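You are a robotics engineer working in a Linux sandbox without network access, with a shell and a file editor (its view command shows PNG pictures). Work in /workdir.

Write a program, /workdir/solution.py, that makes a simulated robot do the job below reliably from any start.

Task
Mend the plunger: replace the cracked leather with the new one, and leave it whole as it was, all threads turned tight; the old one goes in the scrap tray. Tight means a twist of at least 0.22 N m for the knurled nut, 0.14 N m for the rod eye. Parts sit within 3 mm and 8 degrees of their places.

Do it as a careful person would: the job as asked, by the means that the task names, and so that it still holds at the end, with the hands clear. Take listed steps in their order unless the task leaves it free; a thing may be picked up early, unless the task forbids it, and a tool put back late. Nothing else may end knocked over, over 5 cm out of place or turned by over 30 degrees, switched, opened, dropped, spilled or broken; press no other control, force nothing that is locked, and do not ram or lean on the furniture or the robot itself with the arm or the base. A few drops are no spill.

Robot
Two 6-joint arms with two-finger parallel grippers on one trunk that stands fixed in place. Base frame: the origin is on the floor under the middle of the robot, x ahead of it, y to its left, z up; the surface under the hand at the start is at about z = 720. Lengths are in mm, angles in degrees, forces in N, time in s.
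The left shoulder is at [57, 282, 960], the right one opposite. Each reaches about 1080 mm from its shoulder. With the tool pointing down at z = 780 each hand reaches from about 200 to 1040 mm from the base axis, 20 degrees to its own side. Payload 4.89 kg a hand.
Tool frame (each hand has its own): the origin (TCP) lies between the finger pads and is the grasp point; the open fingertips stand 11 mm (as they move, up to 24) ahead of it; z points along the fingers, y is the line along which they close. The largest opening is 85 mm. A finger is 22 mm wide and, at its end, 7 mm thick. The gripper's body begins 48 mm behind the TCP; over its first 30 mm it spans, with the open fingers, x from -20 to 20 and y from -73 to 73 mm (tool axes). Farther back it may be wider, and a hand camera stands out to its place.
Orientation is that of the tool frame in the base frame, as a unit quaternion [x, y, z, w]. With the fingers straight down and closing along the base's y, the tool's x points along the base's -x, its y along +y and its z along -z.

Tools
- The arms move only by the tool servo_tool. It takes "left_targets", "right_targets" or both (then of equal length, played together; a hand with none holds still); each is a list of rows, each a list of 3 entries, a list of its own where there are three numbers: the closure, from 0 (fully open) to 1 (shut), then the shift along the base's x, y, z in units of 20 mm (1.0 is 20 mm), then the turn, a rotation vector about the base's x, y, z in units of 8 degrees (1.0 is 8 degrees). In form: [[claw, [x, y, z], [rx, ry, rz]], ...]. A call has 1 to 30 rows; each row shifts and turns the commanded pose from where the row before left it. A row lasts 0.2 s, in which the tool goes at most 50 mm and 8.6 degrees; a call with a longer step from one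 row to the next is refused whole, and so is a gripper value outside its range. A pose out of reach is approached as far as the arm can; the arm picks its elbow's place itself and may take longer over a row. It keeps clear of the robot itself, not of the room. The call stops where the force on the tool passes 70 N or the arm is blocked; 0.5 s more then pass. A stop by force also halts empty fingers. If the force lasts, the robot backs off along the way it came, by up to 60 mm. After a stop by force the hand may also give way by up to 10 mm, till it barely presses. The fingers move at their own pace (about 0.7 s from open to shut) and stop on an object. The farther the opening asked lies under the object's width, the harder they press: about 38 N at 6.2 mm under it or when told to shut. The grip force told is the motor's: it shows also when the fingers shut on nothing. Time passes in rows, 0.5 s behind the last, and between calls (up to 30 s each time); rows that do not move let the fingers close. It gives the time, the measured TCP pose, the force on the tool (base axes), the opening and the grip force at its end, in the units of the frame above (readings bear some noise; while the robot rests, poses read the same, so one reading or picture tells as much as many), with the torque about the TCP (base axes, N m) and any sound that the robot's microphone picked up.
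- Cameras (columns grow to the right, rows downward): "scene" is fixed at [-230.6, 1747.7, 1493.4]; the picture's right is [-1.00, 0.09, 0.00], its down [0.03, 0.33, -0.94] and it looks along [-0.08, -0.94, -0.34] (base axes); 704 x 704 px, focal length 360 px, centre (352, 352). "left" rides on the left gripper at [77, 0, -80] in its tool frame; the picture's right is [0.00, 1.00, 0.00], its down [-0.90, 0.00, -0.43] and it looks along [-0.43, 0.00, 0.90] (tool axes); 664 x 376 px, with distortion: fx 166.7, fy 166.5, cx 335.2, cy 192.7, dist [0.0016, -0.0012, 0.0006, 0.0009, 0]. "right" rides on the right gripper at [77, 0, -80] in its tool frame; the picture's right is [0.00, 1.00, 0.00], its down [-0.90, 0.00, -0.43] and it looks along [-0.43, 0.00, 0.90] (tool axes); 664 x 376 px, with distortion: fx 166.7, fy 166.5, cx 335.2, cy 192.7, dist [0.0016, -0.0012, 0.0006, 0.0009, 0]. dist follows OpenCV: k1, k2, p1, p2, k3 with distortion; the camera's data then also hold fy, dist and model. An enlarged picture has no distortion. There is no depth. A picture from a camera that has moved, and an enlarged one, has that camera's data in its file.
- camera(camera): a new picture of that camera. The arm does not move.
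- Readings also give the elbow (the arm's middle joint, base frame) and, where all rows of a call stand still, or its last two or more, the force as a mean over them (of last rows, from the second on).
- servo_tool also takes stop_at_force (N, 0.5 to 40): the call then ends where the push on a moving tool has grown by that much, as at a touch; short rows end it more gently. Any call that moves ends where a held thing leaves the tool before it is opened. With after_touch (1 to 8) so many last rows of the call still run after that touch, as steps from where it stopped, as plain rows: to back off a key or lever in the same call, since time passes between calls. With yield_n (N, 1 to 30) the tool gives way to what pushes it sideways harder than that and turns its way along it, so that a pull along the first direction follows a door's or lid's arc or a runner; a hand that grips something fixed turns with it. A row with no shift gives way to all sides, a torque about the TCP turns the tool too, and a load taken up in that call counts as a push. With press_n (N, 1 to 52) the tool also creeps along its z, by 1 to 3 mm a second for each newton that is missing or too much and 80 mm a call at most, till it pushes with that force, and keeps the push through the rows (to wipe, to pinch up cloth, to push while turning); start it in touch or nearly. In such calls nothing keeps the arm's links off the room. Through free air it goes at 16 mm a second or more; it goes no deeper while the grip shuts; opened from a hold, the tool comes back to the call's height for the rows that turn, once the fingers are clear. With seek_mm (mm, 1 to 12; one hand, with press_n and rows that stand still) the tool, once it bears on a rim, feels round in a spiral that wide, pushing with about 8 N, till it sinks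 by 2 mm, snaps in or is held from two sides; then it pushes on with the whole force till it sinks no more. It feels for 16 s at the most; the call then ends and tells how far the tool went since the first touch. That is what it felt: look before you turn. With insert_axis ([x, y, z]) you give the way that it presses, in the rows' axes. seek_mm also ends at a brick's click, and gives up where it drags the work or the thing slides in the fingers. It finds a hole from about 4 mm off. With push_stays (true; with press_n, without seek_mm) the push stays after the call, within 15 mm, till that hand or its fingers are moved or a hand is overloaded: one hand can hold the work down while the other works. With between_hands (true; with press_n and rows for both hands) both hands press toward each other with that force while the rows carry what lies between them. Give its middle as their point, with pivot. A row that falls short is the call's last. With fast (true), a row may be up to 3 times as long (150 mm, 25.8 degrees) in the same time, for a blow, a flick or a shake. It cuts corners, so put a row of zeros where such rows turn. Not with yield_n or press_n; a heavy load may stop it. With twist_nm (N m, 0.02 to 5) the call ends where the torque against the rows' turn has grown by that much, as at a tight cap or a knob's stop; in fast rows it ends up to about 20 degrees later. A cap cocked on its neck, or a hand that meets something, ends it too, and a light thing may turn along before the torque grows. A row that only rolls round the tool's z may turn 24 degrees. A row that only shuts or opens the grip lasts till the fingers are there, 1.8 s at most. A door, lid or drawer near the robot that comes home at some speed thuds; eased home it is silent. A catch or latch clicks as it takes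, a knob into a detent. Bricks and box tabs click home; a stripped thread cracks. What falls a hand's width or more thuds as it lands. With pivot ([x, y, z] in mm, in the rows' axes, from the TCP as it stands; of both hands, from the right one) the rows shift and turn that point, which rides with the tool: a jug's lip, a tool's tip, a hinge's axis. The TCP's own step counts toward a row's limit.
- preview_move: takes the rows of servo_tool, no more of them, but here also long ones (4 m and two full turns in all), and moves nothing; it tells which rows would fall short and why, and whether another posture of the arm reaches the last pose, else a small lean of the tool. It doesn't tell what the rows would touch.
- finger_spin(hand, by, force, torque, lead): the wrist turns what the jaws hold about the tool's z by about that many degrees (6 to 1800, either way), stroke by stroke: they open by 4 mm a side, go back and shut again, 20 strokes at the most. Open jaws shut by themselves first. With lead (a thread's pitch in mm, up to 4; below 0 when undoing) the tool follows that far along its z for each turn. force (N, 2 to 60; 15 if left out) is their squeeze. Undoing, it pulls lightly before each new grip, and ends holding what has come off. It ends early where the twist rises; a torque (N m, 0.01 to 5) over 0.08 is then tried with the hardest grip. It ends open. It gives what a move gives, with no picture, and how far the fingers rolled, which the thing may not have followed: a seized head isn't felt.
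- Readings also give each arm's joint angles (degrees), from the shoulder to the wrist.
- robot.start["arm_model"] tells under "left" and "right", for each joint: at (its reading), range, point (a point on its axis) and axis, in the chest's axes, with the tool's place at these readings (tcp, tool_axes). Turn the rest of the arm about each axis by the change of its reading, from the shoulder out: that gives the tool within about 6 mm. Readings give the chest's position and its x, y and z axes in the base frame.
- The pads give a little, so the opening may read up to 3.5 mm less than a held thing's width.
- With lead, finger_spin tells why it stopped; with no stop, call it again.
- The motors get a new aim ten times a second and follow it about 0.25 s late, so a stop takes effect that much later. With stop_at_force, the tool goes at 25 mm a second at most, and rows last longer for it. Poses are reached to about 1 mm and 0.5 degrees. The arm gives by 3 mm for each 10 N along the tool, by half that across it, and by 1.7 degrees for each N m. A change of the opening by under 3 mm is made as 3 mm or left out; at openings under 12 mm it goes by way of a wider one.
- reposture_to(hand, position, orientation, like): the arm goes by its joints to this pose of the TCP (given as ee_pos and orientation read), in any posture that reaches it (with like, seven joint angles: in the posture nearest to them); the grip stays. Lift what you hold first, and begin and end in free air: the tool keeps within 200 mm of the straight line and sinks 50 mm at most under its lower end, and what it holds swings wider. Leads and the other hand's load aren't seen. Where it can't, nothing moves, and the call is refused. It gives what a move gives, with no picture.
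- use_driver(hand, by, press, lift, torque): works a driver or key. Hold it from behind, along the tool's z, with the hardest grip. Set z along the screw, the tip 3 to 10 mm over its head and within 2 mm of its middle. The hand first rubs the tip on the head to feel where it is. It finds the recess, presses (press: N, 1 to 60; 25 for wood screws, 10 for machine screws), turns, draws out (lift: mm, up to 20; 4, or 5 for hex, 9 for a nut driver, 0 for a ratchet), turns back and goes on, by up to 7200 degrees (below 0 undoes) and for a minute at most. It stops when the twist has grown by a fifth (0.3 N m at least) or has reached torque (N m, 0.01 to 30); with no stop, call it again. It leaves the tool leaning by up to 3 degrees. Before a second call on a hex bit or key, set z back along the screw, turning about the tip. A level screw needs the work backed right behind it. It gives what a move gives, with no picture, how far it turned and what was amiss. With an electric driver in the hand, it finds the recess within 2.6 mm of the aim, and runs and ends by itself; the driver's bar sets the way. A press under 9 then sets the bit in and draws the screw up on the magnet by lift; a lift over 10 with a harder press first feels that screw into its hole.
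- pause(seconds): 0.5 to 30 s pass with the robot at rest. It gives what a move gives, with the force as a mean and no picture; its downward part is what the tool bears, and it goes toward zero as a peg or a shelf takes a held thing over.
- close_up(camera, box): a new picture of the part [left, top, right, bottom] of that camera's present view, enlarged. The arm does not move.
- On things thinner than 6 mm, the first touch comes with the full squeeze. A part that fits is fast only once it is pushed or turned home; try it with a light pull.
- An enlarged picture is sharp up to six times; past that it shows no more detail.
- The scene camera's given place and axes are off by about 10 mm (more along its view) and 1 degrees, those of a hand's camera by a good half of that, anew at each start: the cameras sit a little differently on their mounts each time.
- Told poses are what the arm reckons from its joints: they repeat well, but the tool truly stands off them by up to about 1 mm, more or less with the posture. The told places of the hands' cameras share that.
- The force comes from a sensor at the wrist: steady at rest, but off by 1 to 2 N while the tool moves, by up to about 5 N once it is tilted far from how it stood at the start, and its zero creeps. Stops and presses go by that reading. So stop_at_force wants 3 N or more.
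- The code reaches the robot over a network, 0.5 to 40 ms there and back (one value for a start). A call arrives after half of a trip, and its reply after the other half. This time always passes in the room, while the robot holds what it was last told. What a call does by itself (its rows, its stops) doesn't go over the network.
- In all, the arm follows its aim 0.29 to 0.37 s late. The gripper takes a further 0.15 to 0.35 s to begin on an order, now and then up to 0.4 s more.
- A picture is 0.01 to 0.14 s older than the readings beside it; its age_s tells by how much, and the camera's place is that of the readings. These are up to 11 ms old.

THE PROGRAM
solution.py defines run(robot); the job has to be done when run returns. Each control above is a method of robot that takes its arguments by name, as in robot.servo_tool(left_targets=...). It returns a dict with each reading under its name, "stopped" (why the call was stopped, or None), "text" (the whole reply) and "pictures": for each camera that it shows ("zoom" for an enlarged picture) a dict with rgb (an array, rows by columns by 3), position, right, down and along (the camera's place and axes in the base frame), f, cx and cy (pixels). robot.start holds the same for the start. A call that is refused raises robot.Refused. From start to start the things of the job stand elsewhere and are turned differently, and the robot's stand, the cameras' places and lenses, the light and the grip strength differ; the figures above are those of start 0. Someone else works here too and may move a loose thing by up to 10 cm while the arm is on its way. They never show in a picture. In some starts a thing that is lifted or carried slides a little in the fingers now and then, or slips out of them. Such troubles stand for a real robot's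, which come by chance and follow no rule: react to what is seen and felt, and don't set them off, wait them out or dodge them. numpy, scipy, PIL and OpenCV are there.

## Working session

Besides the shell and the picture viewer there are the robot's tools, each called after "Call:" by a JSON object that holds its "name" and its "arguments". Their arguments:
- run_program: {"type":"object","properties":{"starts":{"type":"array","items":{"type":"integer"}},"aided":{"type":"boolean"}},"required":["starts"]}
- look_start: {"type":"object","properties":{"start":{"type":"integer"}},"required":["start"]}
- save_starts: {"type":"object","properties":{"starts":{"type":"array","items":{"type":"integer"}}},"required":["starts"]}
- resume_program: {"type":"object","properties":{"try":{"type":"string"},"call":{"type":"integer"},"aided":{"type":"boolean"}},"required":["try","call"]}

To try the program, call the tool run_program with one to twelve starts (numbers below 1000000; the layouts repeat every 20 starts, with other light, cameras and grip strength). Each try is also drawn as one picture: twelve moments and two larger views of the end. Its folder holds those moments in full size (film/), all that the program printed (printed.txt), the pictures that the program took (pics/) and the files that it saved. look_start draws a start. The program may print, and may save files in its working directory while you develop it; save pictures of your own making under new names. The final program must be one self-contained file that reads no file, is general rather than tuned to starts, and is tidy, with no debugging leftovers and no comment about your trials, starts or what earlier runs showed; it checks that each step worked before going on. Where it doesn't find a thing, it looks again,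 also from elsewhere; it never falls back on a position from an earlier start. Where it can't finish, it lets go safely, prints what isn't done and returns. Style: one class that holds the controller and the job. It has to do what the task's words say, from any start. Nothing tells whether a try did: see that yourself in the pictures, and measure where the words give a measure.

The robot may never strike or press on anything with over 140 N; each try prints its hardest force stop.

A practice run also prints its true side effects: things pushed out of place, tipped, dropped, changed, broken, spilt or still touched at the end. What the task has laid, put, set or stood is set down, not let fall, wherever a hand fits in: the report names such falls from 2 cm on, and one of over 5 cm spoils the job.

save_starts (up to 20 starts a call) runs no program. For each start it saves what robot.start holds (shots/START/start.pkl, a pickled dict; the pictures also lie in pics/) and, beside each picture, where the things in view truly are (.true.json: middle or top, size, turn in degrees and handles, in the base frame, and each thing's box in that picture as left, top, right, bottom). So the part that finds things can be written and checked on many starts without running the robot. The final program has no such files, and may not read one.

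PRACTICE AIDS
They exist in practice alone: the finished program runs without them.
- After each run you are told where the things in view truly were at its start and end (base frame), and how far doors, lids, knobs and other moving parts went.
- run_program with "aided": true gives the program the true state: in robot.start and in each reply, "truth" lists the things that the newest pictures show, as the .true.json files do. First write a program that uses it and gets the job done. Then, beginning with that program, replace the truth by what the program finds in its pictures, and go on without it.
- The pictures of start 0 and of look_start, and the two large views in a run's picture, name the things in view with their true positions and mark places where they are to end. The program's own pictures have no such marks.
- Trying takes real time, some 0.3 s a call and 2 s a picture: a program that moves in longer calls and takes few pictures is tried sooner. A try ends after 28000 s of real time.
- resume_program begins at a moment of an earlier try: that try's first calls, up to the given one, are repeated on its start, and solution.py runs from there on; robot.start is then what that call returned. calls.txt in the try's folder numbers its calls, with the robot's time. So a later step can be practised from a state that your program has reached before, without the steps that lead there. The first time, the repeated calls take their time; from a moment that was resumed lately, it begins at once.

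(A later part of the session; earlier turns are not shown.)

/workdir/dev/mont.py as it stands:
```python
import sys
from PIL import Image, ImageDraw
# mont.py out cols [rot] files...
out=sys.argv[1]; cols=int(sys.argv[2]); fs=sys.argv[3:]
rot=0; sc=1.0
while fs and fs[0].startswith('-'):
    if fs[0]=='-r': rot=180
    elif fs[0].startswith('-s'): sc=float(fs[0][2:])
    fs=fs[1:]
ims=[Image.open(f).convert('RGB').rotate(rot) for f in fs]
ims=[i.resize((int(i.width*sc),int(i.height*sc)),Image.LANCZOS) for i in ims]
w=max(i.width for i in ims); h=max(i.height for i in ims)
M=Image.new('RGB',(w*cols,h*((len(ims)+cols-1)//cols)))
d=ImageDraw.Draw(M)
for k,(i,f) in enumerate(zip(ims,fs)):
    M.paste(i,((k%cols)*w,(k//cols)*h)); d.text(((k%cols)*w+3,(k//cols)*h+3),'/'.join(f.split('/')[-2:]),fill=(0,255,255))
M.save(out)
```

```bash
cd /workdir; cat /tmp/mock1.txt | cut -c1-200 | tail -40; cut -c1-220 runs/011_start0/log.txt | head -110
```

```text
The plunger is mended, and the old leather lies in the scrap tray.
START 6 ok t 663 calls 350 pics 94 ring -2 real 39
The plunger is mended, and the old leather lies in the scrap tray.
START 7 ok t 661 calls 348 pics 90 ring -2 real 38
Trying again: the right hand has no free way.
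Trying again: the right hand has no free way.
Trying again: the right hand has no free way.
Trying again: the right hand has no free way.
Trying again: the right hand has no free way.
Trying again: the right hand has no free way.
Trying again: the right hand has no free way.
Trying again: the right hand has no free way.
Trying again: the right hand has no free way.
Trying again: the right hand has no free way.
Giving up: it has been tried too often. Not done: follower ring to the bench; cracked leather to the scrap tray; new leather to the rod; follower ring to the rod; knurled nut to the rod; valve disc to
The hand stays where it is: the right hand has no free way.
START 8 FAILED t 560 calls 248 pics 66 ring -90 real 35
The plunger is mended, and the old leather lies in the scrap tray.
START 9 ok t 665 calls 350 pics 94 ring -2 real 34
The plunger is mended, and the old leather lies in the scrap tray.
START 10 ok t 659 calls 347 pics 90 ring -1 real 38
The plunger is mended, and the old leather lies in the scrap tray.
START 11 ok t 660 calls 348 pics 91 ring -2 real 37
The plunger is mended, and the old leather lies in the scrap tray.
START 12 ok t 661 calls 348 pics 90 ring -2 real 34
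The plunger is mended, and the old leather lies in the scrap tray.
START 13 ok t 663 calls 349 pics 98 ring -1 real 39
Giving up: no hand can get at the follower ring. Not done: follower ring to the rod; knurled nut to the rod; valve disc to the rod; valve weight to the rod; rod eye to the rod; cracked leather to the 
START 14 FAILED t 372 calls 186 pics 64 ring 90 real 28
The plunger is mended, and the old leather lies in the scrap tray.
START 15 ok t 663 calls 348 pics 90 ring -2 real 36
The plunger is mended, and the old leather lies in the scrap tray.
START 16 ok t 661 calls 348 pics 90 ring -2 real 37
The plunger is mended, and the old leather lies in the scrap tray.
START 17 ok t 661 calls 348 pics 90 ring -2 real 33
The plunger is mended, and the old leather lies in the scrap tray.
START 18 ok t 691 calls 363 pics 102 ring -2 real 39
Trying again: the new leather is not where it was seen.
The plunger is mended, and the old leather lies in the scrap tray.
START 19 ok t 674 calls 350 pics 99 ring -2 real 40
   1.8     travel>glide l 4 [-162.5, 54.7, 0.0, 0.1, -0.1, -0.0] -> [429.5, 330.0, 1155.4, -0.0, -0.0] F [0.4, -0.2, -0.2] M [0.03, 0.05, 0.0] op 85.2 
   2.6     travel>glide l 1 [0.5, 0.0, -5.4, 0.1, 0.0, 0.0] -> [429.7, 330.1, 1150.0, 0.0, 0.1] F [0.1, -0.3, -0.2] M [0.05, 0.01, -0.01] op 85.2 
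   2.6   guess plunger stand #1 n 1 score [0.62] colour 0.50 at [650.2, -27.6, 720.0] OK cpu 0.1
   4.4     travel>glide r 4 [65.6, 150.3, 0.0, -0.1, 2.9, 0.0] -> [597.5, -26.3, 1180.7, -0.1, 3.0] F [-0.6, -0.3, -0.3] M [0.05, -0.1, -0.03] op 85.2 
   5.9     travel>glide r 4 [-0.2, -0.2, -145.2, 0.1, 0.0, 0.1] -> [597.6, -26.1, 1035.5, -0.1, 3.1] F [-0.3, 0.0, 0.0] M [-0.02, -0.05, -0.01] op 85.2 
   9.5     travel>glide r 14 [64.5, -37.0, 0.0, 5.5, -4.0, 110.1] -> [661.2, -62.9, 1035.7, 110.4, -5.0] F [-0.2, -0.1, -0.6] M [0.01, -0.01, -0.04] op 85.2 
  10.5     travel>glide r 2 [0.9, -0.2, -87.3, 0.1, -0.2, -0.4] -> [662.1, -63.0, 948.2, 109.9, -4.8] F [0.0, 0.4, 0.1] M [-0.07, 0.0, -0.03] op 85.2 
  11.6     travel>glide r 1 [0.0, 0.0, 23.4, -0.1, 0.3, 0.0] -> [662.4, -63.2, 971.6, 109.8, -5.0] F [0.0, 0.4, -1.1] M [-0.06, 0.0, -0.02] op 85.2 
  17.8     travel>glide r 28 [-18.3, 15.9, 0.0, 0.1, 12.1, -219.8] -> [642.6, -46.1, 972.2, -109.8, 19.9] F [0.1, 0.2, -2.0] M [0.08, 0.01, -0.02] op 85.2 
  18.6     travel>glide r 1 [1.5, -1.2, -0.6, 0.1, -0.1, -0.2] -> [644.9, -47.7, 971.2, -109.7, 19.8] F [-0.1, -0.2, -1.5] M [0.06, -0.02, -0.03] op 85.2 
  22.5     travel>glide r 15 [-79.0, 21.1, 0.0, -30.0, -21.2, 109.7] -> [564.5, -26.4, 971.9, -0.2, -22.8] F [-1.1, -1.2, -0.1] M [0.12, -0.17, 0.06] op 85.2 
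  23.3     travel>glide r 1 [1.4, -0.2, -34.9, -0.0, -0.2, 0.2] -> [566.1, -27.1, 936.1, 0.2, -23.0] F [-1.1, -1.0, 0.3] M [0.08, -0.13, 0.06] op 85.2 
  23.3   fit calibrate plunger stand 0.78 moved [-1.1, 7.2, -0.3] err [-0.9, -0.5, -0.3] slant 0.0/0 [0.2881, -3.6556, -4.2515, -0.0036, 0.0004, 0.0052]
  23.3   fit calibrate plunger stand 0.78 moved [0.0, -0.0, 0.0] err [-0.9, -0.5, -0.2] slant 0.0/0 [0.414, -3.7122, -4.2924, -0.0039, -0.0001, 0.006]
  23.3   fit calibrate plunger stand 0.78 moved [-0.0, -0.0, 0.0] err [-0.9, -0.5, -0.0] slant 0.0/0 [0.4968, -3.4688, -4.4743, -0.0034, -0.0004, 0.0064]
  27.4     travel>glide r 3 [0.0, 0.0, 106.0, -0.3, -0.0, 0.0] -> [566.1, -27.2, 1042.2, 0.1, -23.0] F [-0.7, -0.6, 0.1] M [0.02, -0.11, 0.04] op 85.2 
  28.9     travel>glide r 4 [-12.0, 8.1, -0.1, 0.1, 26.0, -0.1] -> [554.1, -19.2, 1042.7, -0.2, 2.7] F [0.2, 0.1, 0.3] M [-0.04, 0.02, -0.02] op 85.2 
  28.9   guess scrap tray #14 n 9 score [0.81, 0.44, 0.43] colour 0.96 err [-0.6, -2.9, 0.5] slant 0.0/0 OK cpu 0.7
  28.9   guess new leather #15 n 17 score [0.56, 0.55, 0.5] colour 0.88 err [4.5, -7.4, -10.0] slant 0.0/0 OK cpu 1.0
  32.4     travel>glide r 4 [10.7, -0.3, 0.0, 0.1, -25.7, 0.2] -> [565.5, -19.2, 1042.2, 0.2, -22.7] F [-1.2, -0.4, -0.1] M [0.0, -0.18, 0.01] op 85.2 
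  33.7     travel>glide r 3 [-0.7, -0.3, -105.2, -0.3, -0.3, -0.2] -> [564.3, -19.4, 937.4, 0.2, -23.2] F [-0.9, -0.6, 0.2] M [0.03, -0.12, 0.04] op 85.2 
  33.7   guess rod eye #16 n 1 score [0.8] colour 0.72 err [-1.0, -0.2, 0.3] slant 0.0/0 OK cpu 0.1
  33.7 PLAN rod eye bench ('right', [-0.04, -90.3, 0.0, 0.0]) cpu 0.1
  35.5     travel>glide r 1 [0.0, 0.0, 20.6, 0.3, 0.0, -0.0] -> [564.2, -19.6, 957.6, 0.2, -23.3] F [-1.5, -0.9, 0.3] M [0.08, -0.17, 0.05] op 42.5 
  38.5     travel>glide r 12 [84.9, -0.9, 0.4, 15.0, 14.8, -90.5] -> [649.6, -20.6, 957.8, -90.4, 0.2] F [-0.3, 0.1, -0.1] M [-0.02, -0.05, -0.03] op 42.5 
  38.5   guess plunger stand #17 n 1 score [0.68] colour 0.98 err [-0.9, -1.5, -0.0] slant 0.0/0 OK cpu 0.1
  39.6     take>glide r 1 [-0.5, 0.1, -11.8, -0.2, 0.0, 0.1] -> [648.8, -20.6, 945.7, -90.3, -0.2] F [-0.3, 0.1, 0.2] M [-0.03, -0.04, 0.0] op 42.5 
  42.6     take>sink r 12 [0.0, 0.0, -36.7, 0.0, 0.0, 0.0] -> [648.9, -20.3, 908.7, -90.3, 0.0] F [0.4, -0.1, 0.2] M [0.0, 0.05, 0.01] op 42.5 
  44.7     grip>open_to r 1 [0.0, 0.0, 0.0, 0.0, 0.0, 0.0] -> [649.7, -20.4, 909.0, -90.3, 0.0] F [2.2, 0.1, -0.1] M [0.03, -0.16, 0.04] op 12.1 
  47.7     unscrew>roll r 12 [0.0, 0.0, 1.2, 0.0, 0.0, 281.6] -> [649.3, -20.1, 910.1, 191.5, -0.2] F [0.8, 3.4, 0.0] M [-0.04, -0.05, -0.06] op 12.1 
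  49.1     regrip>open_to r 1 [0.0, 0.0, 0.0, 0.0, 0.0, 0.0] -> [649.2, -21.0, 910.0, 191.5, -0.2] F [-0.7, 0.0, 0.0] M [0.0, -0.1, -0.02] op 41.5 
  52.8     regrip>roll r 15 [0.0, 0.0, 0.0, 0.0, 0.0, -336.2] -> [649.3, -21.0, 910.1, -145.0, -0.1] F [-0.6, -0.3, -0.2] M [0.06, -0.07, -0.03] op 41.5 
  53.6     regrip>glide r 1 [-0.2, 0.5, 0.1, 0.1, -0.1, 0.3] -> [649.5, -19.8, 910.2, -144.7, -0.1] F [-0.8, -0.5, -0.7] M [0.08, -0.13, -0.02] op 41.5 
  55.1     grip>open_to r 1 [0.0, 0.0, 0.0, 0.0, 0.0, 0.0] -> [649.9, -19.9, 910.4, -144.7, 0.1] F [1.1, 0.3, 0.9] M [-0.11, 0.03, 0.02] op 12.1 
  58.7     unscrew>roll r 15 [0.0, 0.0, 1.4, 0.0, 0.0, 336.0] -> [649.5, -19.6, 911.8, 191.4, 0.1] F [1.5, 0.2, 0.9] M [-0.07, 0.14, -0.03] op 12.1 
  60.2     regrip>open_to r 1 [0.0, 0.0, 0.0, 0.0, 0.0, 0.0] -> [648.5, -19.5, 911.7, 191.4, 0.1] F [0.1, 0.4, 0.6] M [-0.06, 0.04, -0.02] op 41.5 
  63.8     regrip>roll r 15 [0.0, 0.0, 0.0, 0.0, 0.0, -336.0] -> [648.7, -19.5, 911.6, -144.6, -0.0] F [0.5, 0.4, 0.5] M [-0.06, 0.07, 0.02] op 41.5 
  64.6     regrip>glide r 1 [0.4, -1.0, 0.1, 0.1, 0.0, -0.0] -> [649.9, -20.9, 911.8, -144.5, 0.4] F [0.1, 0.4, 0.7] M [-0.07, 0.03, 0.01] op 41.5 
  66.1     grip>open_to r 1 [0.0, 0.0, 0.0, 0.0, 0.0, 0.0] -> [649.4, -20.3, 911.9, -144.4, 0.4] F [-1.5, 1.8, 0.0] M [-0.01, 0.06, 0.01] op 12.1 
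  69.7     unscrew>roll r 15 [0.0, 0.0, 1.4, 0.0, 0.0, 335.5] -> [649.1, -20.0, 913.3, 191.3, 0.2] F [0.9, 2.9, -0.1] M [0.05, -0.02, -0.05] op 12.1 
  71.0     regrip>open_to r 1 [0.0, 0.0, 0.0, 0.0, 0.0, 0.0] -> [649.1, -20.9, 913.2, 190.9, 0.2] F [-0.1, 0.2, -0.1] M [-0.03, 0.01, -0.01] op 41.5 
  74.6     regrip>roll r 15 [0.0, 0.0, 0.0, 0.0, 0.0, -335.7] -> [649.7, -21.1, 913.3, -144.8, 0.0] F [0.2, 0.4, -0.3] M [-0.07, 0.02, -0.02] op 41.5 
  75.5     regrip>glide r 1 [-0.6, 0.6, -0.1, -0.1, -0.0, 0.1] -> [648.7, -19.9, 913.2, -144.6, 0.0] F [0.7, -0.1, -0.8] M [0.0, 0.08, -0.02] op 41.5 
  77.5     grip>open_to r 1 [0.0, 0.0, 0.0, 0.0, 0.0, 0.0] -> [648.7, -20.4, 913.6, -144.6, 0.0] F [-0.3, -0.8, 0.3] M [-0.09, -0.06, 0.02] op 12.1 
  81.2     unscrew>roll r 15 [0.0, 0.0, 1.4, 0.0, 0.0, 335.8] -> [648.6, -20.2, 914.9, 191.3, 0.0] F [0.6, 0.7, 1.0] M [0.07, 0.23, -0.01] op 12.1 
  82.5     regrip>open_to r 1 [0.0, 0.0, 0.0, 0.0, 0.0, 0.0] -> [648.5, -20.2, 914.9, 191.3, 0.0] F [-0.5, -0.1, 0.3] M [0.06, -0.05, 0.01] op 41.5 
  86.1     regrip>roll r 15 [0.0, 0.0, 0.0, 0.0, 0.0, -335.9] -> [648.8, -20.1, 915.1, -144.8, 0.3] F [-0.3, 0.0, 0.6] M [0.0, -0.03, 0.01] op 41.5 
  87.0     regrip>glide r 1 [0.3, -0.4, -0.4, 0.0, 0.4, 0.2] -> [648.7, -20.9, 913.7, -144.7, -0.1] F [-0.5, 0.0, 0.1] M [0.02, -0.06, 0.0] op 41.5 
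  88.6     grip>open_to r 1 [0.0, 0.0, 0.0, 0.0, 0.0, 0.0] -> [648.5, -20.7, 913.8, -144.6, -0.1] F [-2.3, 0.3, 0.7] M [-0.05, 0.07, 0.03] op 12.1 
  92.3     unscrew>roll r 15 [0.0, 0.0, 1.4, 0.0, 0.0, 335.9] -> [648.4, -20.1, 915.5, 191.2, -0.4] F [-1.7, 1.7, 1.2] M [-0.1, 0.33, -0.02] op 12.1 
  93.5     regrip>open_to r 1 [0.0, 0.0, 0.0, 0.0, 0.0, 0.0] -> [649.0, -21.1, 915.6, 191.3, 0.1] F [0.3, 0.4, 0.5] M [-0.05, 0.04, 0.0] op 41.5 
  97.1     regrip>roll r 15 [0.0, 0.0, 0.0, 0.0, 0.0, -336.1] -> [649.0, -21.3, 915.7, -145.1, -0.0] F [0.4, 0.0, 0.7] M [-0.01, 0.08, 0.0] op 41.5 
  98.0     regrip>glide r 1 [0.1, 0.8, 0.5, -0.3, -0.2, 0.2] -> [649.2, -19.6, 916.0, -144.4, -0.3] F [0.5, 0.4, 0.5] M [-0.06, 0.07, 0.0] op 41.5 
 100.2     grip>open_to r 1 [0.0, 0.0, 0.0, 0.0, 0.0, 0.0] -> [649.3, -20.2, 917.0, -144.4, -0.3] F [1.6, -2.4, 1.0] M [0.07, -0.02, 0.03] op 12.1 
 103.9     unscrew>roll r 15 [0.0, 0.0, 1.4, 0.0, 0.0, 335.8] -> [649.4, -19.8, 918.5, 191.1, -0.4] F [0.0, -0.9, 0.5] M [0.05, -0.04, -0.03] op 12.1 
 105.3     unscrew>comes_free r 4 [0.0, 0.0, 4.0, 0.0, 0.0, 0.0] -> [649.4, -19.9, 918.5, 191.1, -0.3] F [-0.2, -0.4, -8.8] M [0.05, -0.05, 0.03] op 12.1 
 106.2     unscrew>comes_free r 1 [0.0, 0.0, -4.0, 0.0, 0.0, 0.0] -> [649.4, -19.9, 918.5, 191.0, -0.3] F [-1.2, -0.9, -1.9] M [0.05, -0.0, 0.02] op 12.1 
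 107.4     regrip>open_to r 1 [0.0, 0.0, 0.0, 0.0, 0.0, 0.0] -> [649.3, -19.8, 917.4, 191.0, 0.1] F [-0.1, -0.2, 0.6] M [0.03, -0.02, 0.0] op 41.5 
 111.0     regrip>roll r 15 [0.0, 0.0, 0.0, 0.0, 0.0, -335.7] -> [649.3, -19.7, 917.8, -144.6, -0.4] F [-0.4, -0.2, -0.3] M [0.03, -0.05, -0.01] op 41.5 
 111.9     regrip>glide r 1 [-0.2, -0.8, -0.1, 0.3, -0.3, -0.1] -> [649.1, -20.9, 917.9, -144.5, 0.3] F [-0.8, -0.0, 0.1] M [-0.01, -0.1, 0.0] op 41.5 
 113.9     grip>open_to r 1 [0.0, 0.0, 0.0, 0.0, 0.0, 0.0] -> [649.0, -20.5, 918.0, -144.4, 0.4] F [0.2, 1.6, 0.3] M [0.12, 0.06, 0.02] op 12.1 
 117.6     unscrew>roll r 15 [0.0, 0.0, 1.4, 0.0, 0.0, 335.7] -> [648.8, -20.3, 918.5, 191.4, 0.4] F [1.4, 0.3, -1.3] M [0.1, 0.13, 0.0] op 12.1 
 119.0     unscrew>comes_free r 4 [0.0, 0.0, 4.0, 0.0, 0.0, 0.0] -> [648.7, -20.5, 922.3, 191.3, 0.4] F [0.7, 0.1, -1.5] M [-0.01, 0.1, -0.01] op 12.1 
 120.1     take>rise r 2 [0.0, 0.0, 9.0, 0.0, 0.0, 0.0] -> [648.7, -20.5, 931.9, 191.3, 0.4] F [0.9, -0.5, -1.6] M [0.06, 0.13, 0.01] op 12.1 
 120.1   fit check_hold rod eye 0.71 moved [2.4, 0.6, 5.0] err [3.6, 0.6, 5.0] slant 5.5/0 
 122.0     travel>glide r 6 [-146.2, -0.1, 0.0, 0.5, -5.5, -11.3] -> [502.4, -20.9, 932.1, 180.0, 5.6] F [0.5, -0.7, -1.1] M [0.09, 0.06, 0.01] op 12.1 
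 123.7     travel>glide r 5 [0.1, 0.3, -135.2, 0.1, -0.2, 0.0] -> [503.3, -20.3, 797.0, 179.8, 5.8] F [0.3, -0.5, -1.1] M [0.08, 0.04, 0.02] op 12.1 
 123.7   fit check_hold rod eye 0.71 moved [-1.1, -0.4, -4.4] err [2.7, -0.6, 3.3] slant 0.3/5 
 124.7     put>glide r 1 [0.5, 0.1, -13.7, -0.0, 0.3, 0.2] -> [503.1, -20.2, 783.4, 179.8, 5.7] F [0.6, -0.8, -1.1] M [0.12, 0.08, 0.03] op 12.1 
 125.5     glide>glide r 1 [0.7, -0.0, -0.1, -0.0, 0.2, 0.2] -> [504.1, -20.3, 783.4, 180.3, 5.7] F [0.0, -0.3, -0.9] M [0.04, 0.0, 0.01] op 12.1 
 127.8     lower>sink r 17 [0.0, 0.0, -29.1, 0.0, 0.0, 0.0] -> [504.0, -20.3, 770.3, 180.3, 5.7] F [0.2, -0.8, 0.3] M [0.1, 0.04, 0.02] op 12.1 stopped in row 9 (right hand): the force on the tool changed by as much as w
 127.8   fit check_hold rod eye 0.73 moved [-0.3, -0.2, -1.2] err [2.0, 0.3, 1.4] slant 0.4/5 
 127.8 TROUBLE the rod eye does not go down to its place
 129.0     travel>glide r 2 [0.0, 0.0, 32.1, 0.0, 0.0, 0.0] -> [503.6, -20.5, 802.5, 180.3, 5.7] F [0.3, -0.4, -1.3] M [0.05, 0.03, 0.01] op 12.1 
 130.4     travel>glide r 4 [1.0, -98.3, -0.1, 0.2, 0.4, -15.3] -> [504.8, -118.5, 802.2, 164.8, 5.3] F [0.6, -0.7, -1.1] M [0.1, 0.08, 0.01] op 12.1 
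 130.4   fit check_hold rod eye 0.74 moved [0.0, -0.2, -0.7] err [1.3, -0.4, 1.6] slant 0.1/4 
 131.3     put>glide r 1 [-0.2, -0.1, -17.1, 0.0, 0.1, 0.2] -> [505.2, -118.5, 785.7, 165.4, 4.9] F [0.3, -0.5, -0.9] M [0.1, 0.03, 0.03] op 12.1 
 133.9     lower>sink r 17 [0.0, 0.0, -29.5, 0.0, 0.0, 0.0] -> [504.2, -118.3, 770.2, 165.4, 4.9] F [0.5, -0.1, 0.5] M [0.06, 0.08, 0.03] op 12.1 stopped in row 10 (right hand): the force on the tool changed by as much a
 135.2     release>open_to r 1 [0.0, 0.0, 0.0, 0.0, 0.0, 0.0] -> [504.2, -118.3, 770.2, 165.4, 4.9] F [0.2, -0.4, 0.0] M [0.09, 0.02, 0.02] op 41.5 
 137.6     release>rise r 9 [0.0, 0.0, 42.8, 0.0, 0.0, 0.0] -> [504.3, -118.5, 813.7, 165.4, 4.9] F [0.4, -0.4, -0.3] M [0.04, 0.03, 0.0] op 41.5 
 137.6 RELEASED rod eye err [-0.5, -0.2, 2.5] slant 0.4/0
 138.4     let_go>open_to r 1 [0.0, 0.0, 0.0, 0.0, 0.0, 0.0] -> [504.3, -118.5, 813.6, 165.4, 4.9] F [0.3, -0.6, -0.6] M [0.07, 0.01, 0.0] op 41.5 
 144.5     let_go>rise r 27 [0.0, 0.0, 130.0, 0.0, 0.0, 0.0] -> [504.1, -118.9, 942.8, 165.4, 4.9] F [0.8, -0.3, -0.1] M [0.04, 0.09, 0.02] op 41.5 
 144.5   guess rod eye #22 n 1 score [0.78] colour 0.79 err [-1.8, -0.5, 0.5] slant 0.0/0 OK cpu 0.1
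 149.5     travel>glide r 21 [60.7, 99.4, 0.0, 19.1, -2.5, -165.4] -> [564.9, -19.8, 943.5, -0.5, -22.8] F [-0.3, -0.9, -0.3] M [0.09, -0.06, 0.06] op 85.2 
 150.3     travel>glide r 1 [-0.1, 0.3, -6.5, 0.1, -0.2, 0.5] -> [564.9, -20.1, 936.6, 0.1, -22.8] F [-0.5, -0.7, 0.2] M [0.09, -0.04, 0.04] op 85.2 
 150.3   guess valve weight #23 n 1 score [0.89] colour 0.56 err [-0.9, -0.4, 0.1] slant 0.0/0 OK cpu 0.1
 150.3 PLAN valve weight bench ('right', [0.6, -0.12, 0.0, 0.0]) cpu 1.0
 152.7     travel>glide r 3 [84.2, -0.4, 0.0, 0.1, 22.8, -0.2] -> [649.0, -20.1, 937.1, -0.0, 0.1] F [0.9, 0.0, -0.3] M [0.01, 0.13, 0.0] op 49.9 
 153.5     travel>glide r 1 [0.1, -0.4, -18.1, -0.5, -0.1, -0.1] -> [649.4, -20.2, 918.5, -0.0, -0.3] F [0.8, 0.0, 0.5] M [0.02, 0.1, 0.01] op 49.9 
 153.5   guess plunger stand #24 n 1 score [0.74] colour 0.97 err [-2.2, -0.6, -0.0] slant 0.0/0 OK cpu 0.1
 154.5     take>glide r 1 [-0.3, -0.3, -11.5, 0.2, 0.3, -0.1] -> [649.4, -20.8, 907.3, -0.5, -0.0] F [1.0, -0.4, -0.1] M [0.07, 0.12, 0.01] op 49.9 
 158.2     take>sink r 15 [0.0, 0.0, -47.4, 0.0, 0.0, 0.0] -> [649.2, -21.1, 859.6, -0.5, -0.0] F [0.8, -0.8, -0.5] M [0.14, 0.1, 0.0] op 49.9 
 160.2     grip>open_to r 1 [0.0, 0.0, 0.0, 0.0, 0.0, 0.0] -> [649.1, -20.7, 859.8, -0.5, -0.0] F [-0.3, 2.7, 0.6] M [-0.04, -0.01, 0.02] op 31.9 
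 162.9     take>rise r 10 [0.0, 0.0, 49.0, 0.0, 0.0, 0.0] -> [649.2, -20.7, 908.2, -0.5, -0.0] F [-0.1, 1.3, -1.3] M [-0.19, -0.02, 0.0] op 31.9 
 162.9   fit check_hold valve weight 0.9 moved [-1.1, -0.6, 0.7] err [-1.9, -0.3, 1.1] slant 0.1/0 
 165.2     travel>glide r 7 [-139.0, 100.8, 0.0, 0.1, -0.1, 0.5] -> [509.4, 80.2, 908.9, -0.1, 0.2] F [0.0, 0.4, -0.6] M [-0.04, -0.0, 0.01] op 31.9 
 166.8     travel>glide r 5 [0.8, -0.1, -129.8, -0.2, -0.3, 0.1] -> [510.9, 80.1, 778.3, -0.1, -0.2] F [-0.2, 0.6, 0.0] M [-0.12, -0.03, 0.02] op 31.9 
 166.8   fit check_hold valve weight 0.91 moved [0.3, 0.0, -0.4] err [-1.9, -0.5, 0.8] slant 0.4/0 
 167.7     put>glide r 1 [-0.9, -0.1, -16.7, 0.2, 0.4, 0.1] -> [509.9, 80.6, 761.9, 0.3, -0.2] F [0.0, 0.7, -0.6] M [-0.09, -0.01, 0.01] op 31.9 
 170.4     lower>sink r 17 [0.0, 0.0, -29.2, 0.0, 0.0, 0.0] -> [510.2, 80.4, 744.9, 0.3, -0.1] F [0.7, 0.6, 0.4] M [-0.1, 0.06, 0.01] op 31.9 stopped in row 11 (right hand): the force on the tool changed by as much as wa
 171.7     release>open_to r 1 [0.0, 0.0, 0.0, 0.0, 0.0, 0.0] -> [510.2, 80.4, 744.9, 0.3, -0.1] F [0.1, 0.5, 0.6] M [-0.08, 0.01, 0.01] op 45.9 
 173.7     release>rise r 7 [0.0, 0.0, 33.5, 0.0, 0.0, 0.0] -> [510.0, 80.0, 778.4, 0.3, -0.1] F [0.0, 0.3, -0.2] M [-0.05, -0.01, 0.0] op 45.9 
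 173.7 RELEASED valve weight err [-1.6, -0.1, 0.4] slant 0.3/0
 173.7   guess valve weight #27 n 1 score [0.87] colour 0.99 err [-1.0, -0.4, 0.0] slant 0.0/0 OK cpu 0.1
 175.3     travel>glide r 4 [0.0, 0.0, 158.6, -0.1, -0.0, 0.0] -> [510.0, 80.1, 937.0, 0.3, -0.1] F [0.0, 0.5, 0.1] M [-0.09, -0.01, 0.01] op 85.2 
 177.4     travel>glide r 3 [54.8, -99.6, -0.0, -0.2, -22.9, -0.4] -> [565.5, -19.0, 937.0, 0.1, -22.7] F [-1.2, -0.2, 0.4] M [-0.02, -0.16, 0.09] op 85.2 
 177.4   guess valve disc #28 n 1 score [0.87] colour 0.46 err [-1.0, 0.3, -0.3] slant 0.0/0 OK cpu 0.1
 177.4 PLAN valve disc bench ('right', [0.14, -0.13, 0.0, 0.0]) cpu 1.5
 180.5     travel>glide r 3 [83.6, -1.5, 0.0, 0.3, 22.7, -0.2] -> [648.9, -20.5, 937.4, -0.2, -0.1] F [-0.6, 0.3, 0.5] M [-0.05, -0.07, -0.01] op 62.0 
```

```bash
cd /workdir && f() { grep -v '^ *[0-9.]*     ' $1 | cut -c1-170 | sed 's/ cpu.*//;s/plunger //'; }; f runs/011_start0/log.txt | awk '$1>177'; grep -E 'TROUBLE|fingers|grip>open_to|take>sink' runs/011_start0/log.txt | awk '$1>300' | cut -c1-200
```

```text
 177.4   guess valve disc #28 n 1 score [0.87] colour 0.46 err [-1.0, 0.3, -0.3] slant 0.0/0 OK
 177.4 PLAN valve disc bench ('right', [0.14, -0.13, 0.0, 0.0])
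 182.2   guess stand #29 n 1 score [0.75] colour 0.98 err [-1.7, -0.6, 0.0] slant 0.0/0 OK
 193.4   fit check_hold valve disc 0.91 moved [-0.7, -0.6, 0.5] err [-1.1, -0.2, 0.7] slant 0.3/0 
 197.5   fit check_hold valve disc 0.88 moved [0.1, -0.1, -0.1] err [-1.3, -0.7, 0.1] slant 0.1/0 
 204.3 RELEASED valve disc err [-1.2, -0.4, 0.6] slant 0.1/0
 204.3   guess valve disc #32 n 1 score [0.86] colour 0.98 err [-1.2, -0.5, 0.0] slant 0.0/0 OK
 207.4   guess knurled nut #33 n 1 score [0.84] colour 0.32 err [-0.9, -0.4, 0.3] slant 0.0/0 OK
 207.4 PLAN knurled nut bench ('right', [0.68, -120.12, 0.0, 0.0])
 212.3   guess stand #34 n 1 score [0.59] colour 0.99 err [-0.9, -0.5, -0.0] slant 0.0/0 OK
 296.5   fit check_hold knurled nut 0.88 moved [0.0, -0.3, -0.8] err [-1.5, -0.6, -0.4] slant 0.2/0 
 300.2   fit check_hold knurled nut 0.88 moved [0.3, -0.1, -0.0] err [-1.1, -0.3, -0.9] slant 0.4/0 
 308.2 RELEASED knurled nut err [-1.4, 0.1, -0.9] slant 0.2/0
 308.2   guess knurled nut #37 n 1 score [0.82] colour 0.25 err [-0.8, -0.3, 0.0] slant 0.0/0 OK
 315.1   guess follower ring #38 n 1 score [0.77] colour 0.77 err [-1.0, -0.5, -0.1] slant 0.0/0 OK
 315.1 PLAN follower ring bench ('right', [0.75, -12.47, 35.0, 35.0])
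 319.6   guess stand #39 n 1 score [0.63] colour 0.93 err [-3.2, -0.9, -0.0] slant 0.0/0 OK
 333.7   fit check_hold follower ring 0.89 moved [0.1, -0.9, 1.5] err [-1.5, -0.5, 1.5] slant 1.0/0 
 337.5   fit check_hold follower ring 0.88 moved [-0.2, -0.4, 0.2] err [-1.1, -0.6, 2.1] slant 0.4/1 
 340.9   fit check_hold follower ring 0.9 moved [0.1, 0.0, 0.1] err [-0.8, -0.8, 1.8] slant 0.4/1 
 340.9 TROUBLE the follower ring does not go down to its place
 345.8   fit check_hold follower ring 0.89 moved [-0.1, 0.2, -0.0] err [-1.2, -0.9, 2.1] slant 0.5/1 
 349.1   fit check_hold follower ring 0.9 moved [0.2, -0.3, 0.2] err [-1.5, -0.7, 2.0] slant 0.2/1 
 353.7 RELEASED follower ring err [-1.1, -0.6, 3.0] slant 0.2/0
 353.7   guess follower ring #45 n 1 score [0.75] colour 0.99 err [-0.8, -0.7, 0.0] slant 0.0/0 OK
 357.5   guess cracked leather #46 n 1 score [0.78] colour 0.82 err [-0.9, -0.2, 0.0] slant 0.0/0 OK
 357.5   guess scrap tray #47 n 1 score [0.7] colour 0.95 err [-1.6, -0.2, 0.5] slant 0.0/0 OK
 357.5 PLAN cracked leather scrap tray ('right', [0.42, -0.11, -35.0, -35.0])
 361.5   guess stand #48 n 1 score [0.72] colour 0.94 err [-2.5, -0.4, -0.0] slant 0.0/0 OK
 373.3 TROUBLE the fingers missed the cracked leather
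 382.8   guess cracked leather #49 n 1 score [0.8] colour 0.77 err [-0.9, -0.7, -0.3] slant 0.0/0 OK
 382.8   guess scrap tray #50 n 1 score [0.72] colour 0.89 err [-2.0, -0.6, 0.5] slant 0.0/0 OK
 382.8 PLAN cracked leather scrap tray ('right', [0.42, -0.12, -35.0, -35.0])
 386.0   guess stand #51 n 1 score [0.75] colour 0.96 err [-2.6, -0.3, -0.0] slant 0.0/0 OK
 401.2   fit check_hold cracked leather 0.73 moved [-0.5, -0.3, -0.4] err [-1.3, -0.5, -0.9] slant 0.0/0 
 406.4   fit check_hold cracked leather 0.71 moved [0.1, 0.1, -0.2] err [-1.0, -0.7, -0.7] slant 0.3/0 
 406.4   guess scrap tray #54 n 1 score [0.61] colour 0.60 err [-2.5, -0.0, 0.5] slant 0.0/0 OK
 414.5 RELEASED cracked leather err [-1.1, -0.7, -0.8] slant 0.1/0
 414.5   guess cracked leather #55 n 1 score [0.74] colour 0.43 err [-2.3, -1.2, 0.0] slant 0.0/0 OK
 414.5   guess new leather not in view
 414.5   guess new leather #56 n 17 score [0.72, 0.43, 0.42] colour 0.79 err [394.9, 277.4, 8.3] slant 90.1/0 OK
 414.5 PLAN new leather bench None
 414.5 END
 326.6     take>sink r 22 [0.0, 0.0, -86.7, 0.0, 0.0, 0.0] -> [655.4, -22.1, 819.9, -12.7, 34.7] F [2.1, 1.1, -0.2] M [-0.08, 0.23, 0.05] op 64.5 
 328.6     grip>open_to r 1 [0.0, 0.0, 0.0, 0.0, 0.0, 0.0] -> [655.5, -21.8, 820.0, -12.7, 34.6] F [0.0, -0.0, -0.2] M [0.01, 0.04, -0.01] op 45.0 
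 340.9 TROUBLE the follower ring does not go down to its place
 369.6     take>sink r 28 [0.0, 0.0, -109.2, 0.0, 0.0, 0.0] -> [644.7, -20.9, 798.9, -0.0, -35.2] F [-3.1, -1.7, 0.6] M [0.09, -0.3, 0.08] op 76.3 
 371.7     grip>open_to r 1 [0.0, 0.0, 0.0, 0.0, 0.0, 0.0] -> [644.4, -19.8, 799.7, 0.1, -35.3] F [0.5, 3.5, 1.6] M [0.01, -0.02, 0.01] op 51.5 
 373.3     grip>open_to r 1 [0.0, 0.0, 0.0, 0.0, 0.0, 0.0] -> [644.4, -19.7, 799.7, 0.1, -35.2] F [-0.2, 0.2, -0.7] M [-0.01, -0.05, -0.01] op 75.6 
 373.3 TROUBLE the fingers missed the cracked leather
 394.1     take>sink r 28 [0.0, 0.0, -108.9, 0.0, 0.0, 0.0] -> [644.3, -20.0, 798.5, -0.3, -35.3] F [0.0, -0.2, -0.2] M [0.02, -0.03, 0.03] op 76.3 
 396.1     grip>open_to r 1 [0.0, 0.0, 0.0, 0.0, 0.0, 0.0] -> [644.5, -19.8, 798.6, -0.4, -35.4] F [0.6, 0.0, 2.3] M [0.02, 0.01, -0.02] op 58.0 
```

```bash
cd /workdir && python3 dev/mont.py /tmp/m.png 3 -s0.66 $(ls runs/011_start0/ov_0{15,18,19,20}* ) $(ls runs/011_start0/ov_*check_hold_ring* | head -3) $(ls runs/011_start0/ov_*leather* | tail -n +2 | head -5); head -30 /tmp/mock1.txt | cut -c1-150 | uniq -c
```

```text
      2 Trying again: the right hand has no free way.
      1    [mock 391] OUT OF REACH right [666.  88. 950. -15.  35.] [24. 69.  8. 49. 69. 33.]
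      1 Trying again: the right hand has no free way.
      1    [mock 391] OUT OF REACH right [666.  88. 950. -15.  35.] [24. 69.  8. 49. 69. 33.]
      1 Trying again: the right hand has no free way.
      1    [mock 392] OUT OF REACH right [666.  88. 950. -15.  35.] [24. 69.  8. 49. 69. 33.]
      1 Trying again: the right hand has no free way.
      1    [mock 393] OUT OF REACH right [666.  88. 950. -15.  35.] [24. 69.  8. 49. 69. 33.]
      1 Trying again: the right hand has no free way.
      1    [mock 394] OUT OF REACH right [666.  88. 950. -15.  35.] [24. 69.  8. 49. 69. 33.]
      1 Trying again: the right hand has no free way.
      1    [mock 394] OUT OF REACH right [666.  88. 950. -15.  35.] [24. 69.  8. 49. 69. 33.]
      1 Trying again: the right hand has no free way.
      1    [mock 395] OUT OF REACH right [666.  88. 950. -15.  35.] [24. 69.  8. 49. 69. 33.]
      1 Trying again: the right hand has no free way.
      1    [mock 396] OUT OF REACH right [666.  88. 950. -15.  35.] [24. 69.  8. 49. 69. 33.]
      1 Trying again: the right hand has no free way.
      1    [mock 396] OUT OF REACH right [666.  88. 950. -15.  35.] [24. 69.  8. 49. 69. 33.]
      1 Giving up: it has been tried too often. Not done: follower ring to the rod; knurled nut to the rod; valve disc to the rod; valve weight to the rod; ro
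      1 The hand stays where it is: the right hand has no free way.
      1 START 1 FAILED t 396 calls 206 pics 68 ring -90 real 33
      8 Trying again: the left hand has no free way.
```

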